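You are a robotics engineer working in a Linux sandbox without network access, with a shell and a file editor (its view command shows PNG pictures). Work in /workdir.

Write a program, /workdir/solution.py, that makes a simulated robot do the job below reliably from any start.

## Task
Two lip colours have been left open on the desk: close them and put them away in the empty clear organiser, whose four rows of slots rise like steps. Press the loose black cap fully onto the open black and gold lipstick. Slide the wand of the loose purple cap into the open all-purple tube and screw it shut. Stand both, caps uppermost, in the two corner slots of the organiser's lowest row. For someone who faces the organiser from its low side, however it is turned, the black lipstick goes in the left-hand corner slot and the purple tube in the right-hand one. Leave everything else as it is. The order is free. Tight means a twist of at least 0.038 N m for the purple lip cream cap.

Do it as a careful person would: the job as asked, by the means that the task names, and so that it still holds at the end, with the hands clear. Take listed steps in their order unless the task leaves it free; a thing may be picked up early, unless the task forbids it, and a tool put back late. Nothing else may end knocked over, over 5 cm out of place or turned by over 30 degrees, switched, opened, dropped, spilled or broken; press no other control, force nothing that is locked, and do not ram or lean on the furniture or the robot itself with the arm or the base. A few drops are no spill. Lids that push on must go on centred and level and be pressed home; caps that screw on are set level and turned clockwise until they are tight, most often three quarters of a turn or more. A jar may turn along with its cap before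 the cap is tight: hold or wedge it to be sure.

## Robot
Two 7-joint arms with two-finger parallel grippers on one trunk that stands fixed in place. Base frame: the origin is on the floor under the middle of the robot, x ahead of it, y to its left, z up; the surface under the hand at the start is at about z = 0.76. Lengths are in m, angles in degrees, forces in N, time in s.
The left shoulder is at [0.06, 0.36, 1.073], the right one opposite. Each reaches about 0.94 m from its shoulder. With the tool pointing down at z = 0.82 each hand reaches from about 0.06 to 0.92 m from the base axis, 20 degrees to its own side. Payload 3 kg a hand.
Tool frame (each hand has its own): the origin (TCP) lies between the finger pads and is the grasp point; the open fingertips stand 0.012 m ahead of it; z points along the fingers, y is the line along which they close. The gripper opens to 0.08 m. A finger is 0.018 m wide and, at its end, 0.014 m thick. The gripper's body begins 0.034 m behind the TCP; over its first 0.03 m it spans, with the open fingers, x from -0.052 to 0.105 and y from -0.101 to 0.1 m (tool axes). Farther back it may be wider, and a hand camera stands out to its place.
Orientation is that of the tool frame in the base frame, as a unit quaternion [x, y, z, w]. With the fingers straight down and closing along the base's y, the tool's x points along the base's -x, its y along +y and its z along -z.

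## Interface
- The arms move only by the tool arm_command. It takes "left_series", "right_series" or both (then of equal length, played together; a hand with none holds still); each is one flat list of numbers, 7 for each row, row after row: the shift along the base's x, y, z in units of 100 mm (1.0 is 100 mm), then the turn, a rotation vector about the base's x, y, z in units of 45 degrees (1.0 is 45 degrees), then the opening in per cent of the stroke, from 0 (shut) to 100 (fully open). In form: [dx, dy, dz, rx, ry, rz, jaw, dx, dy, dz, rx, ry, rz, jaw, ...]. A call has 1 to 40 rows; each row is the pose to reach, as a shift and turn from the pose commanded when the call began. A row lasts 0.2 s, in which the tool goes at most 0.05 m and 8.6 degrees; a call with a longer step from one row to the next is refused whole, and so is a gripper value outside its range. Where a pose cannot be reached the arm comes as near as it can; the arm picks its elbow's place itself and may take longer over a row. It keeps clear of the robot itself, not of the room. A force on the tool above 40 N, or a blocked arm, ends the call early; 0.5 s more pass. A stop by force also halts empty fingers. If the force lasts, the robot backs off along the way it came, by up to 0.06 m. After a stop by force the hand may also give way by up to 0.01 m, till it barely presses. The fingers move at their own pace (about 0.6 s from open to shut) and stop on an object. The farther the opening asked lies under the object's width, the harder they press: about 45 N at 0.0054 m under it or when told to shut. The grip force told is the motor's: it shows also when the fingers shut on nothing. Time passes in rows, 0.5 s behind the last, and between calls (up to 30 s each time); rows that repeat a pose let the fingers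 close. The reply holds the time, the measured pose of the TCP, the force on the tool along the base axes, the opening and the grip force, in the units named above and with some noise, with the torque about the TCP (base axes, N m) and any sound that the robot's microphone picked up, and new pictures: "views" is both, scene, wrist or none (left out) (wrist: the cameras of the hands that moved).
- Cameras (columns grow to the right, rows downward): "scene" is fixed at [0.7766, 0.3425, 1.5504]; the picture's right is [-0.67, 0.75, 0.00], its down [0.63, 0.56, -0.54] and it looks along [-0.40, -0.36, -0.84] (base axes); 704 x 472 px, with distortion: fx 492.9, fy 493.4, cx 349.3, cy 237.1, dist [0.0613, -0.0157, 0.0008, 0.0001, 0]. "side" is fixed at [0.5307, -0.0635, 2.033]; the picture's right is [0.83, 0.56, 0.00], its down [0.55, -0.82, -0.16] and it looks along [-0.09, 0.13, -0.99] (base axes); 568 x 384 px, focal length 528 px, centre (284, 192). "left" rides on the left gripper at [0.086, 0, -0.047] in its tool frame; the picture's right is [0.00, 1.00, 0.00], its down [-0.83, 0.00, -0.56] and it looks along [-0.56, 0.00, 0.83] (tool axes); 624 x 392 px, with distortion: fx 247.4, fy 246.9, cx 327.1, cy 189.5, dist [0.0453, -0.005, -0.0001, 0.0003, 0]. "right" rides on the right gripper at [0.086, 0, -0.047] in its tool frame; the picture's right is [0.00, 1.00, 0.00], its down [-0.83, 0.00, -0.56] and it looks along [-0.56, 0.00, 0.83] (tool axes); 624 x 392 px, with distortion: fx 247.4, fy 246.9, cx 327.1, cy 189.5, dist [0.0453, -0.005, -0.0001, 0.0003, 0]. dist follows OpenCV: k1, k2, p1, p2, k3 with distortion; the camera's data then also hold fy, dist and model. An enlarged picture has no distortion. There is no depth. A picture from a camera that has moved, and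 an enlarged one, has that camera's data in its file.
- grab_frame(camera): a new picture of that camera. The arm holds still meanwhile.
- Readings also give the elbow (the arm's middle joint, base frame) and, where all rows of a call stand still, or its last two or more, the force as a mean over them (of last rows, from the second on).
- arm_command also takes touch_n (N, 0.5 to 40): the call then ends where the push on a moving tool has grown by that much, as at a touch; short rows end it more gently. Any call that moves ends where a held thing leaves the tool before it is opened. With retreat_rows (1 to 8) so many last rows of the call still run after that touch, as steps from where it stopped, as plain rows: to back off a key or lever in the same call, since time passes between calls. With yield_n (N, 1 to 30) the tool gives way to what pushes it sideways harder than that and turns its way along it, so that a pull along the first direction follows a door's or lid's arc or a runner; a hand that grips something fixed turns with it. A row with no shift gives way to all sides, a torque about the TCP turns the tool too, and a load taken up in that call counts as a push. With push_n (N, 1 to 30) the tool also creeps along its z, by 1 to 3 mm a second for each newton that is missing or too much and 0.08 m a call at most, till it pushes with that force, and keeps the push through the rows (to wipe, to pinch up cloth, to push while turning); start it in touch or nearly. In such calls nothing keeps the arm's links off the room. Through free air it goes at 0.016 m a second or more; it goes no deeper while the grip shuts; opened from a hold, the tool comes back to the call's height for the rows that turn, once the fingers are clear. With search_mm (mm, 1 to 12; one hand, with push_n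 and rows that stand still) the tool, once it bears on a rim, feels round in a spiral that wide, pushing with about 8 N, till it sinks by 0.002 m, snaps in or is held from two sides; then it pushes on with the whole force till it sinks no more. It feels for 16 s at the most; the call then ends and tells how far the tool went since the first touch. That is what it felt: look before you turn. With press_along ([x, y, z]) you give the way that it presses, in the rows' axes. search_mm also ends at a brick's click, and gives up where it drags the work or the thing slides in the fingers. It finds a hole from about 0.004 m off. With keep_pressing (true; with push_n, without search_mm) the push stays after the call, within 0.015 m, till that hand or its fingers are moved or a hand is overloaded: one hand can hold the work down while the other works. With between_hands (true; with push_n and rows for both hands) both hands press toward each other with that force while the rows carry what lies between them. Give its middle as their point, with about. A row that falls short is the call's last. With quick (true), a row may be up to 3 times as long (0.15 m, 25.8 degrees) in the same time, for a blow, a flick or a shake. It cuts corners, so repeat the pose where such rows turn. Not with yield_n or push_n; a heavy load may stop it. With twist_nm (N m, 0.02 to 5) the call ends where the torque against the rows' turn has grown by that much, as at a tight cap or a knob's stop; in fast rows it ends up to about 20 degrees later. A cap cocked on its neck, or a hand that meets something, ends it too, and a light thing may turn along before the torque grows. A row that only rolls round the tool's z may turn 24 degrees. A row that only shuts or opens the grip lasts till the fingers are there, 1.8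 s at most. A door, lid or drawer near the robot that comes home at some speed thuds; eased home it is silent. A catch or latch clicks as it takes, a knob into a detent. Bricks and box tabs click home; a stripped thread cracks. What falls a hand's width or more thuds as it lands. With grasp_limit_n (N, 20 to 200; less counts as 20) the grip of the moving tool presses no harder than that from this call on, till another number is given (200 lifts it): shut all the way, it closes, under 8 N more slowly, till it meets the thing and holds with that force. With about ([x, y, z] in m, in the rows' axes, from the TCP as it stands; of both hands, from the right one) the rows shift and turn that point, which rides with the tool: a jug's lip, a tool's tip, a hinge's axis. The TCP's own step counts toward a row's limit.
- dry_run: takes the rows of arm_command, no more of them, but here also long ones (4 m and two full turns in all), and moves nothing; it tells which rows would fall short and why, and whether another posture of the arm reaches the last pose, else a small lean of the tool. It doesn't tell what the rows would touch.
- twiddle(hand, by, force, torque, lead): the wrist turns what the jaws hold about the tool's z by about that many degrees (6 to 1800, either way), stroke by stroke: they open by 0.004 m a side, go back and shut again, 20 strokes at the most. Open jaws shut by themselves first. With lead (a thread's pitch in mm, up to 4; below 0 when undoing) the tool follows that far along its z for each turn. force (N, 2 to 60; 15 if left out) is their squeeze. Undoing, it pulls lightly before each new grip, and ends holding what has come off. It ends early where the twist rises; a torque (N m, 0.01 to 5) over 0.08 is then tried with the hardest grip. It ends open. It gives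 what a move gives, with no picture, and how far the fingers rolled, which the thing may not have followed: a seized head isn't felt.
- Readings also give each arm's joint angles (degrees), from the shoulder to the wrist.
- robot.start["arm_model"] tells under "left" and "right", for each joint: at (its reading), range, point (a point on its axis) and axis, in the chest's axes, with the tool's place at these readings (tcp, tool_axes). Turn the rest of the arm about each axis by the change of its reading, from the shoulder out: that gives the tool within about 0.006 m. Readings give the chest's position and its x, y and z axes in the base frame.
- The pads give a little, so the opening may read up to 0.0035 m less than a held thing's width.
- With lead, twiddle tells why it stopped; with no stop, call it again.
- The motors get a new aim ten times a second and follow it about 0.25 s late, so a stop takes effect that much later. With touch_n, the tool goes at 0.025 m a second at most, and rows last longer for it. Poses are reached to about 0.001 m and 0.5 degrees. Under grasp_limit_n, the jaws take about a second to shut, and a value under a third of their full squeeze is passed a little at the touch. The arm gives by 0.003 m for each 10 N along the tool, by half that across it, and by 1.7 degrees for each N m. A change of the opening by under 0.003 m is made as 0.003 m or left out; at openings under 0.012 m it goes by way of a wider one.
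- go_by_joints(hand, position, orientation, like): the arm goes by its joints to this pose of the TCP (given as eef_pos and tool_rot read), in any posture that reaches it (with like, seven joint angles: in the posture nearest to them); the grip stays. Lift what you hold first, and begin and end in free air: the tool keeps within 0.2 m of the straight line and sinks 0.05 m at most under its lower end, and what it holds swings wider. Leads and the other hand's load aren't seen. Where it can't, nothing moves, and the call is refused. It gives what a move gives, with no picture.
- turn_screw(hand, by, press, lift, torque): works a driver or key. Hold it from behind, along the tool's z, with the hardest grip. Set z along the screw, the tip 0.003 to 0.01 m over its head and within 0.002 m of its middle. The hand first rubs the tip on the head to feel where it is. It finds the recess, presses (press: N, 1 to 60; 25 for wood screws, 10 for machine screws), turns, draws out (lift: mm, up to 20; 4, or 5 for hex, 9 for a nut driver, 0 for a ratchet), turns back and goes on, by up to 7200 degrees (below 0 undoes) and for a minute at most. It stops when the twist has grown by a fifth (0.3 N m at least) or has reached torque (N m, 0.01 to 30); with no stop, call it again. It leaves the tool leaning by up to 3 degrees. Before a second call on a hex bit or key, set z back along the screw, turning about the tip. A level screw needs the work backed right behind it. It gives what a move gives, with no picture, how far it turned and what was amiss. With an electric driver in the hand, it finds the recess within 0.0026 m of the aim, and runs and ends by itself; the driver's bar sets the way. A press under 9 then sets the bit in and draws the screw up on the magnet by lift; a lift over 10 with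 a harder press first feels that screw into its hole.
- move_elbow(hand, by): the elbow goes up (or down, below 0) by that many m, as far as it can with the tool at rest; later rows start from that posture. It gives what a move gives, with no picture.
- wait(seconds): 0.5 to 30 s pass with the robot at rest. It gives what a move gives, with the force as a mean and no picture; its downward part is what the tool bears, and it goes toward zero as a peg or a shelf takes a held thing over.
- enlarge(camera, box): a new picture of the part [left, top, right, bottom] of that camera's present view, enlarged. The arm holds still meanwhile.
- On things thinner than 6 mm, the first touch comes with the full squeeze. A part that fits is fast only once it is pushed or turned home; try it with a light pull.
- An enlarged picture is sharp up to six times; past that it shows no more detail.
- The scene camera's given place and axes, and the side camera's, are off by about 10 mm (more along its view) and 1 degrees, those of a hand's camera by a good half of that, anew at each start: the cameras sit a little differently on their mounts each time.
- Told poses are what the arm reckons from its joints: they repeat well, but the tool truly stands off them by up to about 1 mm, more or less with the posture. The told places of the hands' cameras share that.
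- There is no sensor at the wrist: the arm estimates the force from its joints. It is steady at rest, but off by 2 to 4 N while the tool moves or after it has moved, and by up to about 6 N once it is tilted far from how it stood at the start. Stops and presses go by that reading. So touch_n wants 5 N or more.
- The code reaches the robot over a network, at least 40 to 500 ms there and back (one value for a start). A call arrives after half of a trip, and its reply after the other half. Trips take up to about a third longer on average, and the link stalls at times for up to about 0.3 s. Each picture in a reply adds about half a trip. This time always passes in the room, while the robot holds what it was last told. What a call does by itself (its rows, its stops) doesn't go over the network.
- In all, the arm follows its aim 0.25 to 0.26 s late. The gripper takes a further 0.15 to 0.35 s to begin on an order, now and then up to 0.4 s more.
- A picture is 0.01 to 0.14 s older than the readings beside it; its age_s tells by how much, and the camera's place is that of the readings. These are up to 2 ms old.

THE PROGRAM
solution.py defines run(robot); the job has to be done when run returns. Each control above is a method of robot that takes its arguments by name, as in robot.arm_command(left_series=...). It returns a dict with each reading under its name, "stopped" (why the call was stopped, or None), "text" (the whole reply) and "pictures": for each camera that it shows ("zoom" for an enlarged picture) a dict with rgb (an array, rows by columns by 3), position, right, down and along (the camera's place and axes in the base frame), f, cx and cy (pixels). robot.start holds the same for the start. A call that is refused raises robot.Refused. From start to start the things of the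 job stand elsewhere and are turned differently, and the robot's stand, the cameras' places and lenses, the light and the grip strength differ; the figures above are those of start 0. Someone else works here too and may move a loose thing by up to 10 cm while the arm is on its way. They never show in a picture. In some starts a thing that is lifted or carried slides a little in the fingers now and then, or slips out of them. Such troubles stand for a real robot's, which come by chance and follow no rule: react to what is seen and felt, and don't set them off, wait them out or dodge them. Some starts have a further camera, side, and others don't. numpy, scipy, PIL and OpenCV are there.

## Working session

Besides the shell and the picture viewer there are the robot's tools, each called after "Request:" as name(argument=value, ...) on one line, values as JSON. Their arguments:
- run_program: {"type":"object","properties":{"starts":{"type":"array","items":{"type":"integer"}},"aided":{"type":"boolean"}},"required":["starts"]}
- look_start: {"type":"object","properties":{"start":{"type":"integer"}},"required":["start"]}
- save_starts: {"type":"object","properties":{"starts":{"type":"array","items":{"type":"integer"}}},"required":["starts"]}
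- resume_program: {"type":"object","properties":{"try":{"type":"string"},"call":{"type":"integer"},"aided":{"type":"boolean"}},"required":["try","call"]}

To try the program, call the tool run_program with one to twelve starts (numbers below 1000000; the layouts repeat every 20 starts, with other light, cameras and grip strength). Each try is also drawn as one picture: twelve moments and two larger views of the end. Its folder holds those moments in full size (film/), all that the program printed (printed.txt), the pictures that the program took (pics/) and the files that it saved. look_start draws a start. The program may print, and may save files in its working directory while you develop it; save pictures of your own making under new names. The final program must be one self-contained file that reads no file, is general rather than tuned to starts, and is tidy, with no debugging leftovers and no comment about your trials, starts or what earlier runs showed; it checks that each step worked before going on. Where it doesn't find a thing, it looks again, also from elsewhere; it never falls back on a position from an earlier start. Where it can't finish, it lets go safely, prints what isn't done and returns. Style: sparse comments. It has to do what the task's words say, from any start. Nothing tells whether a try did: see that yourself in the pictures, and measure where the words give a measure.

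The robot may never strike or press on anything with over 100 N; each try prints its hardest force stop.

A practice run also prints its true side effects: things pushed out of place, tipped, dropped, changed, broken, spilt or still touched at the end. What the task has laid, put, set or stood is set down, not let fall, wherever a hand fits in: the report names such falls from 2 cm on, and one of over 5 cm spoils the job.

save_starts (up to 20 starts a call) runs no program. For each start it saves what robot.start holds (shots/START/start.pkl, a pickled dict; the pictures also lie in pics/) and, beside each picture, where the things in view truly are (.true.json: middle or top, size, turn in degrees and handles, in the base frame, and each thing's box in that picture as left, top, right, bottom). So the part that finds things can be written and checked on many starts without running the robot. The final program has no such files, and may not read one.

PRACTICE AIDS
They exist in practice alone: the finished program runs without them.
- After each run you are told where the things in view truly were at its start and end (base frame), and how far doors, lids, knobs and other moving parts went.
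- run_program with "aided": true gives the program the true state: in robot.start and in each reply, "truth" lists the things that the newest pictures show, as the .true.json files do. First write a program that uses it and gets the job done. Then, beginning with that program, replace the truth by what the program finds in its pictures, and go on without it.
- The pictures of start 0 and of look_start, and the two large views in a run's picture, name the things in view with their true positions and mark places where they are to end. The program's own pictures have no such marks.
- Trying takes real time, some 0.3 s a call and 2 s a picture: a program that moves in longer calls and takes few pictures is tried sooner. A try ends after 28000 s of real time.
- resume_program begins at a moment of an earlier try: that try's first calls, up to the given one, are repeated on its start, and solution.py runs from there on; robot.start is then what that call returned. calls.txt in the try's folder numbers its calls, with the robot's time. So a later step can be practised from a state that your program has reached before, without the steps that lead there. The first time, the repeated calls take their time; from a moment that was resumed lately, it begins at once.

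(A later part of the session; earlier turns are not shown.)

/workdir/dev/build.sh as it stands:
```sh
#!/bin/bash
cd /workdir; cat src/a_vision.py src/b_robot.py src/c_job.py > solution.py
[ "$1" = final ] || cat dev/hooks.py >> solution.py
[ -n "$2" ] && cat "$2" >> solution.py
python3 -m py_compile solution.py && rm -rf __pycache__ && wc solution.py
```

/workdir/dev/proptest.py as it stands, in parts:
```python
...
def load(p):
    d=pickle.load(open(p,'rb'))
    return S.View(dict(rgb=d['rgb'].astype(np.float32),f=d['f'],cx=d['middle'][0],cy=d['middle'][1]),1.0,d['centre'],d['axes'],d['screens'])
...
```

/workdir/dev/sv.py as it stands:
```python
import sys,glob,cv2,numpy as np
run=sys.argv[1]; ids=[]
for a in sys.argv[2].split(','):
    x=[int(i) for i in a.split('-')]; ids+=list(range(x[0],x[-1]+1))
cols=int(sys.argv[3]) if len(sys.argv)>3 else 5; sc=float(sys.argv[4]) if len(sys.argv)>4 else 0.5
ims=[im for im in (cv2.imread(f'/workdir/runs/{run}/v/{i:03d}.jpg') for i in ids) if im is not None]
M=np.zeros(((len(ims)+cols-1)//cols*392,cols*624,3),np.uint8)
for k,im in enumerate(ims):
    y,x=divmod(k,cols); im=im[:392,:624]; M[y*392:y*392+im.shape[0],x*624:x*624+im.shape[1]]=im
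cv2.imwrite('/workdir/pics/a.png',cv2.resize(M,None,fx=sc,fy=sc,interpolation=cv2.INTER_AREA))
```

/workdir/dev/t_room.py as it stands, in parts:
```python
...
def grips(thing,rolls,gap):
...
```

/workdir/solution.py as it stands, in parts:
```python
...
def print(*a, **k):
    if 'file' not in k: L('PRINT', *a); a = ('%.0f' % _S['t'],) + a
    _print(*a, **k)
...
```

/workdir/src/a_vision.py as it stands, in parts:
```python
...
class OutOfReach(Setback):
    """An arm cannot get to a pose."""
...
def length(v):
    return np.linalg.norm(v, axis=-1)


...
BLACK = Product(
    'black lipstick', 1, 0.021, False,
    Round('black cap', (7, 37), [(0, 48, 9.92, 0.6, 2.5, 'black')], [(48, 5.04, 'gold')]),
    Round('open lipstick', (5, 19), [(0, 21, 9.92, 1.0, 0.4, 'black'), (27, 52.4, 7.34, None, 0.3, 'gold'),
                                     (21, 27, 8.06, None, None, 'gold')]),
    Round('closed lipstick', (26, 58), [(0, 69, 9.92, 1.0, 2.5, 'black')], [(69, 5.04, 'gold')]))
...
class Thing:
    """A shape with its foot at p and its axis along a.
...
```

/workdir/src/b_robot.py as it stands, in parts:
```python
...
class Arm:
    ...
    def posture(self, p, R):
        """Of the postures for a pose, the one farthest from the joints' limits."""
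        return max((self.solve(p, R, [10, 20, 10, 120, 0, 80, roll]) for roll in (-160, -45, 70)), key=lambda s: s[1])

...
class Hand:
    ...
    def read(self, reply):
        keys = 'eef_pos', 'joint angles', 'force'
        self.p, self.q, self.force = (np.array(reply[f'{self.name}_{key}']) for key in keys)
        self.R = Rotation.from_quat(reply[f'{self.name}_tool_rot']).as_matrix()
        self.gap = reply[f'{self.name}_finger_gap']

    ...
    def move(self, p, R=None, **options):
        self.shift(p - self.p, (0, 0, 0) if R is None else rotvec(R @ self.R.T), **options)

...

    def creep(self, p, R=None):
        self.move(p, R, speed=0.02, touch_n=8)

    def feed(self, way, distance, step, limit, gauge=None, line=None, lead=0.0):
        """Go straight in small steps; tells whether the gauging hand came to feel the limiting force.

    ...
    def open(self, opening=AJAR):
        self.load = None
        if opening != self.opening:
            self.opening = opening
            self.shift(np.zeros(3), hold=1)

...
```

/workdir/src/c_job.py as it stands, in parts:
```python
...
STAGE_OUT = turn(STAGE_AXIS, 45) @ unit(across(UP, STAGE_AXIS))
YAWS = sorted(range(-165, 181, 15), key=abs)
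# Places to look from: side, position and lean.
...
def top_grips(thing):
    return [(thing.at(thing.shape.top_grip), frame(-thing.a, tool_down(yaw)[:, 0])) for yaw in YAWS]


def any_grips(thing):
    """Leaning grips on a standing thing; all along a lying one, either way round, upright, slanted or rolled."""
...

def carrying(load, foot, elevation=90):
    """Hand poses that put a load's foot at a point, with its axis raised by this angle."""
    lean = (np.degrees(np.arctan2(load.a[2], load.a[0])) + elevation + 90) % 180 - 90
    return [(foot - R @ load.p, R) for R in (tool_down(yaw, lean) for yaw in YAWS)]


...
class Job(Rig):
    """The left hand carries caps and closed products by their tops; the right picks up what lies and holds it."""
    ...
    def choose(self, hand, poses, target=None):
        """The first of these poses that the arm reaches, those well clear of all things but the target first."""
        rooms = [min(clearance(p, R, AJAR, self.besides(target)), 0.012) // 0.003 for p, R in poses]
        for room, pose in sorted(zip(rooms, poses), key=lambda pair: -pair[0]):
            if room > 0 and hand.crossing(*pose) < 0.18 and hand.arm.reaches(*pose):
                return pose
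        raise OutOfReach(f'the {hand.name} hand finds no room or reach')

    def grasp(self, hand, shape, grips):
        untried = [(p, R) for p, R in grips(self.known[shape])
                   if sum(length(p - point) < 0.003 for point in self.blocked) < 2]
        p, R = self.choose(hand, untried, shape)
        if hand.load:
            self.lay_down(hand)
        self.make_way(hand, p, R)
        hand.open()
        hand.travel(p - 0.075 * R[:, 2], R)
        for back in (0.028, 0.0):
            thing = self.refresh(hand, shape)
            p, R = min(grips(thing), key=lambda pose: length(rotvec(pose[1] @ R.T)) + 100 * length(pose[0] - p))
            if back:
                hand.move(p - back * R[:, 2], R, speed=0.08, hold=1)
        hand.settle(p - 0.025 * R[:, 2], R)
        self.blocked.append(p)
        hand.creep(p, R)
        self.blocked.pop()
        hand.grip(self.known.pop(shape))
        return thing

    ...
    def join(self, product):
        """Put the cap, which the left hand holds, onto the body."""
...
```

```bash
cd /workdir && awk '$1>100 && $1<172' runs/033_start11/dev.log | grep -v "look\|locate\|scan" | cut -c1-170 | tail -42; python3 dev/sv.py 033_start11 $(awk '$1>100 && $1<172' runs/033_start11/dev.log | grep -o "look [0-9]* l refresh" | awk '{print $2}' | paste -sd,) 4 0.5
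```

```text
 112.3 c104    . 2 l [ 520.   199.9 1020. ] g 0.0316 Fl [0.8, 1.9, -2.5] Fr [-0.3, 0.0, 0.2] j7 14.1 open<grasp<take_cap
 113.4 c105    . 2 l [ 520.1  200.1 1059.8] g 0.0316 Fl [0.6, 0.3, -3.3] Fr [-0.3, 0.2, 0.0] j7 14.8 move<travel<grasp<take_cap
 115.2 c106    . go_by_joints l [ 495.4  315.3 1095.1] g 0.0316 Fl [0.2, -1.1, -2.8] Fr [-0.1, -0.4, -0.7] j7 -27.5 swing<travel<grasp<take_cap
 117.0 c107    . go_by_joints l [ 469.9  415.9 1106. ] g 0.0316 Fl [1.0, -2.2, -1.3] Fr [1.0, 0.0, -1.2] j7 -70.5 swing<travel<grasp<take_cap
 118.8 c108    . go_by_joints l [ 469.7  473.8 1065.2] g 0.0316 Fl [0.6, -1.4, -1.1] Fr [-2.3, 0.3, -1.1] j7 -115.7 swing<travel<grasp<take_cap
 120.5 c109    . go_by_joints l [469.4 459.9 984.5] g 0.0316 Fl [0.3, -0.6, -0.6] Fr [-2.5, 0.2, -1.7] j7 -153.3 swing<travel<grasp<take_cap
 120.5 c110 REFUSED go_by_joints it found no way there; nothing moved
 123.1 c111    . 8 l [340.4 362.  912.3] g 0.0316 Fl [0.7, 0.7, 0.2] Fr [-1.3, -0.7, 1.0] j7 -198.2 move<swing<travel<grasp
 125.0 c112    . 3 l [340.  360.8 872.1] g 0.0316 Fl [0.5, -0.4, -1.5] Fr [-1.5, 0.0, 1.1] j7 -202.9 move<travel<grasp<take_cap
 125.0 c113   best black cap p[341.1 359.7 760.1] a[-0.001, 0.002, 1.0] q0.98/1.00 others 0.98 0.98 0.00
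 126.6 c114    . 4 l [341.  360.  828.1] g 0.0316 Fl [-0.8, -0.8, -0.9] Fr [-1.3, -0.3, -0.1] j7 -208.9 move<grasp<take_cap
 126.6 c115   best black cap p[341.3 360.  760.1] a[-0.0, -0.0, 1.0] q1.00/1.00 others 1.00 1.00
 127.7 c116    . 2 l [340.9 360.1 828.2] g 0.0316 Fl [-0.8, -0.8, -1.0] Fr [-1.0, 0.2, -0.6] j7 -208.8 move<settle<grasp<take_cap left hand out of reach, approached as fa
 128.4 c117    . 2 l [340.9 360.1 828.2] g 0.0316 Fl [-0.8, -0.9, -1.0] Fr [-1.1, 0.3, -0.5] j7 -208.8 move<settle<grasp<take_cap left hand out of reach, approached as fa
 129.2 c118    . 8 l [340.9 360.1 828.2] g 0.0316 Fl [-0.8, -0.8, -1.1] Fr [-1.0, 0.3, -0.5] j7 -208.8 move<creep<grasp<take_cap left hand out of reach, approached as far
 130.7 c119    . 2 l [340.9 360.1 828.2] g 0.0 Fl [-0.8, -0.9, -1.0] Fr [-1.0, 0.1, -0.5] j7 -208.8 grip<grasp<take_cap
 130.7 c119 PRINT black lipstick: the left hand missed the black cap
 130.7 c119 >> recover
 132.1 c120    . 2 l [340.9 360.1 828.2] g 0.0319 Fl [-0.8, -0.8, -1.1] Fr [-1.0, 0.1, -0.5] j7 -208.8 open<recover
 133.8 c121    . 6 l [341.2 360.5 888. ] g 0.0319 Fl [0.6, -0.7, -2.6] Fr [-1.1, 0.4, -1.1] j7 -204.2 back_off<recover
 147.0 c131   best black cap p[339.7 361.  760.1] a[0.003, -0.001, 1.0] q1.00/1.00 others 1.00 0.06 0.07 0.24 0.18 0.05
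 147.0 c131 >> grasp left black cap 
 149.9 c132    . 2 l [ 519.8  199.9 1019.4] g 0.0322 Fl [0.6, 0.4, -1.2] Fr [-1.7, -1.0, -1.2] j7 15.6 open<grasp<take_cap
 151.0 c133    . 2 l [ 519.8  200.2 1059.7] g 0.0322 Fl [0.3, 0.8, -3.2] Fr [-1.0, -1.4, -0.9] j7 16.1 move<travel<grasp<take_cap
 152.8 c134    . go_by_joints l [ 496.2  314.5 1092.7] g 0.0322 Fl [1.8, -0.4, -1.7] Fr [-1.1, 0.0, -0.1] j7 -26.4 swing<travel<grasp<take_cap
 154.6 c135    . go_by_joints l [ 469.7  416.  1110.5] g 0.0322 Fl [1.5, -2.8, -2.7] Fr [-1.5, -1.6, -0.4] j7 -69.8 swing<travel<grasp<take_cap
 156.4 c136    . go_by_joints l [ 470.2  476.1 1074.7] g 0.0322 Fl [0.3, -1.7, -0.9] Fr [-0.9, 0.2, 0.0] j7 -114.6 swing<travel<grasp<take_cap
 158.1 c137    . go_by_joints l [469.7 463.6 990.9] g 0.0322 Fl [-0.3, 0.2, 0.9] Fr [-1.4, 1.0, 0.7] j7 -152.9 swing<travel<grasp<take_cap
 158.1 c138 REFUSED go_by_joints it found no way there; nothing moved
 160.8 c139    . 8 l [340.2 361.  913.3] g 0.0322 Fl [0.7, 0.8, -0.6] Fr [-1.8, 0.5, 0.3] j7 -198.4 move<swing<travel<grasp
 162.5 c140    . 3 l [340.3 361.  871.5] g 0.0322 Fl [0.7, 0.1, -1.2] Fr [-2.3, 1.2, -1.3] j7 -203.9 move<travel<grasp<take_cap
 162.5 c141   best black cap p[341.2 360.1 760.2] a[0.001, -0.001, 1.0] q1.00/1.00 others 1.00 1.00 0.00
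 164.1 c142    . 4 l [340.9 359.7 825.4] g 0.0322 Fl [-0.3, -0.2, 0.7] Fr [-1.9, 0.6, 0.0] j7 -208.7 move<grasp<take_cap
 164.1 c143   best black cap p[341.3 360.2 760.1] a[-0.0, -0.003, 1.0] q0.98/1.00 others 0.98 0.98
 165.2 c144    . 2 l [340.9 359.7 825.5] g 0.0322 Fl [-0.2, -0.2, 0.6] Fr [-2.1, 0.6, -0.2] j7 -208.6 move<settle<grasp<take_cap left hand out of reach, approached as far
 166.0 c145    . 2 l [340.9 359.7 825.5] g 0.0322 Fl [-0.1, -0.2, 0.5] Fr [-1.9, 0.5, -0.1] j7 -208.6 move<settle<grasp<take_cap left hand out of reach, approached as far
 166.8 c146    . 8 l [340.9 359.7 825.5] g 0.0322 Fl [-0.1, -0.2, 0.6] Fr [-2.0, 0.5, -0.1] j7 -208.6 move<creep<grasp<take_cap left hand out of reach, approached as far 
 168.2 c147    . 2 l [340.9 359.7 825.5] g 0.0 Fl [-0.2, -0.1, 0.6] Fr [-1.8, 0.6, -0.1] j7 -208.6 grip<grasp<take_cap
 168.2 c147 PRINT black lipstick: the left hand missed the black cap
 168.2 c147 >> recover
 169.6 c148    . 2 l [340.9 359.7 825.5] g 0.0319 Fl [-0.2, -0.2, 0.6] Fr [-1.9, 0.5, -0.2] j7 -208.6 open<recover
 171.4 c149    . 6 l [341.2 359.9 885.9] g 0.0319 Fl [-0.1, -0.3, -2.0] Fr [-1.2, -0.1, -0.7] j7 -203.6 back_off<recover
```

View /workdir/pics/a.png

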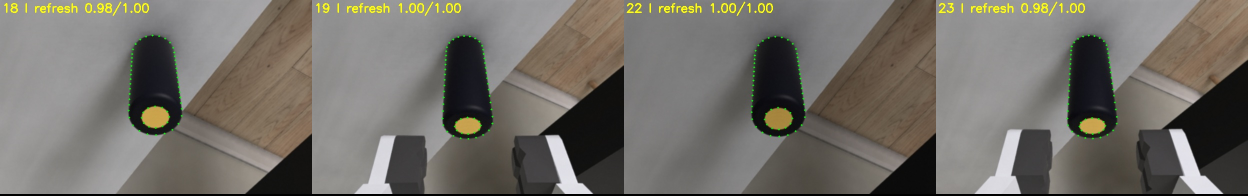

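```bash
cd /workdir && python3 - <<'E'
def sub(path,a,b):
    s=open(path).read(); assert s.count(a)==1,(path,a,s.count(a)); open(path,'w').write(s.replace(a,b))
A,B,C='src/a_vision.py','src/b_robot.py','src/c_job.py'
sub(C,"YAWS = sorted(range(-165, 181, 15), key=abs)","YAWS = sorted(range(-90, 91, 15), key=abs)")
sub(B,"""        self.move(p, R, speed=0.02, touch_n=8)
""","""        self.move(p, R, speed=0.02, touch_n=8)
        if length(self.p - p) > 0.005:
            raise OutOfReach(f'the {self.name} arm fell short')
""")
sub(B,"    def creep(self, p, R=None):","    def creep(self, p, R):")
sub(C,"""        untried = [(p, R) for p, R in grips(self.known[shape])
                   if sum(length(p - point) < 0.003 for point in self.blocked) < 2]
""","""        untried = [pose for pose in grips(self.known[shape]) if sum(alike(pose, old) for old in self.blocked) < 2]
""")
sub(C,"self.blocked.append(p)","self.blocked.append((p, R))")
sub(C,"""def carrying(load""",'''def alike(one, other):
    """Whether two poses put the fingers in about the same place."""
    return length(one[0] - other[0]) < 0.003 and np.abs(np.diag(one[1].T @ other[1])).min() > 0.9


def carrying(load''')
E
grep -n "creep(" src/*.py; dev/build.sh final
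cat > dev/reachmap.py <<'E'
import sys,pickle,numpy as np
sys.path.insert(0,'/workdir'); sys.dont_write_bytecode=True
import solution as S
from multiprocessing import Pool
s=pickle.load(open('shots/0/start.pkl','rb'))
class R: start=s
J=S.Job(R)
def ok(hand,poses):
    try: return hand.arm.posture(*J.choose(hand,poses))[0]
    except S.OutOfReach: return None
def cell(a):
    x,y=a; t=S.Thing(S.BLACK.body,[x,y,S.DESK],S.UP); c=S.Thing(S.BLACK.cap,[x,y,S.DESK+.021],S.UP)
    for n,h,g in (('.',J.left,S.top_grips(c)),('l',J.left,S.any_grips(t)),('r',J.right,S.any_grips(t))):
        q=ok(h,g)
        if q is not None: return '%s%-4d'%(n,q[4])
    return '#    '
ys=np.arange(0.5,-0.51,-0.05)
with Pool(8) as P:
    for x in (0.28,0.31,0.34,0.37,0.4,0.5,0.7): print('%.2f'%x,''.join(P.map(cell,[(x,y) for y in ys])))
E
python3 dev/reachmap.py; grep -c "out of reach" runs/03[023]_*/dev.log | grep -v ":0"; grep -h "out of reach" runs/030_*/dev.log runs/032_*/dev.log | cut -c1-260 | head
```

```text
src/b_robot.py:130:    def creep(self, p, R):
src/c_job.py:237:        hand.creep(p, R)
src/c_job.py:286:                hand.creep(p, R)
src/c_job.py:287:                hand.creep(p + sweep[-1] * way, R)
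src/c_job.py:339:        left.creep(*pose(thing, 0))
src/c_job.py:419:            left.creep(*aligned(left, body.at(shape.top + 0.005), body.a))
src/c_job.py:430:        left.creep(*aligned(left, body.at(product.seat + 0.01), body.a))
src/c_job.py:489:        left.creep(p - UP * 0.008, R)
src/c_job.py:492:        left.creep(p - hover + UP * 0.006, R)
 1425  8179 67689 solution.py
0.28 l-18 l-13 l-7  l7   l13  l19  l24  l28  .-5  .-9  .-10 .-10 .-9  .0   r24  r19  r13  r7   r-7  r-13 r-18 
0.31 l-16 l-11 l-6  l8   l13  l18  l22  .-2  .-7  .-10 .-11 .-10 .-9  .0   r22  r18  r13  r8   r-6  r-11 r-16 
0.34 .-1  l-10 l-6  l9   l13  l17  .0   .-5  .-9  .-11 .-11 .-10 .-10 .0   r21  r17  r13  r9   r-6  r-10 r-14 
0.37 .2   .0   l-6  l9   .0   .-1  .-4  .-7  .-10 .-11 .-11 .-11 .-10 .0   r21  r17  r13  r9   r6   r-10 r-13 
0.40 .4   .2   .1   .0   .-2  .-4  .-6  .-9  .-10 .-11 .-11 .-11 .-11 .1   r20  r17  r14  r10  r7   r-9  r-12 
0.50 .6   .5   .-4  .-6  .-7  .-8  .-10 .-11 .-12 .-12 .-12 .-12 .1   .1   r10  r18  r16  r13  r11  r9   r-10 
0.70 .7   .7   .6   .5   .5   .4   .4   .3   .3   .3   .3   .3   .2   l42  r34  r32  r19  r18  r17  r-22 r-23 
runs/033_start11/dev.log:23
runs/033_start6/dev.log:1
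```

```bash
cd /workdir && dev/build.sh
```

```text
 1504  8720 72131 solution.py
```

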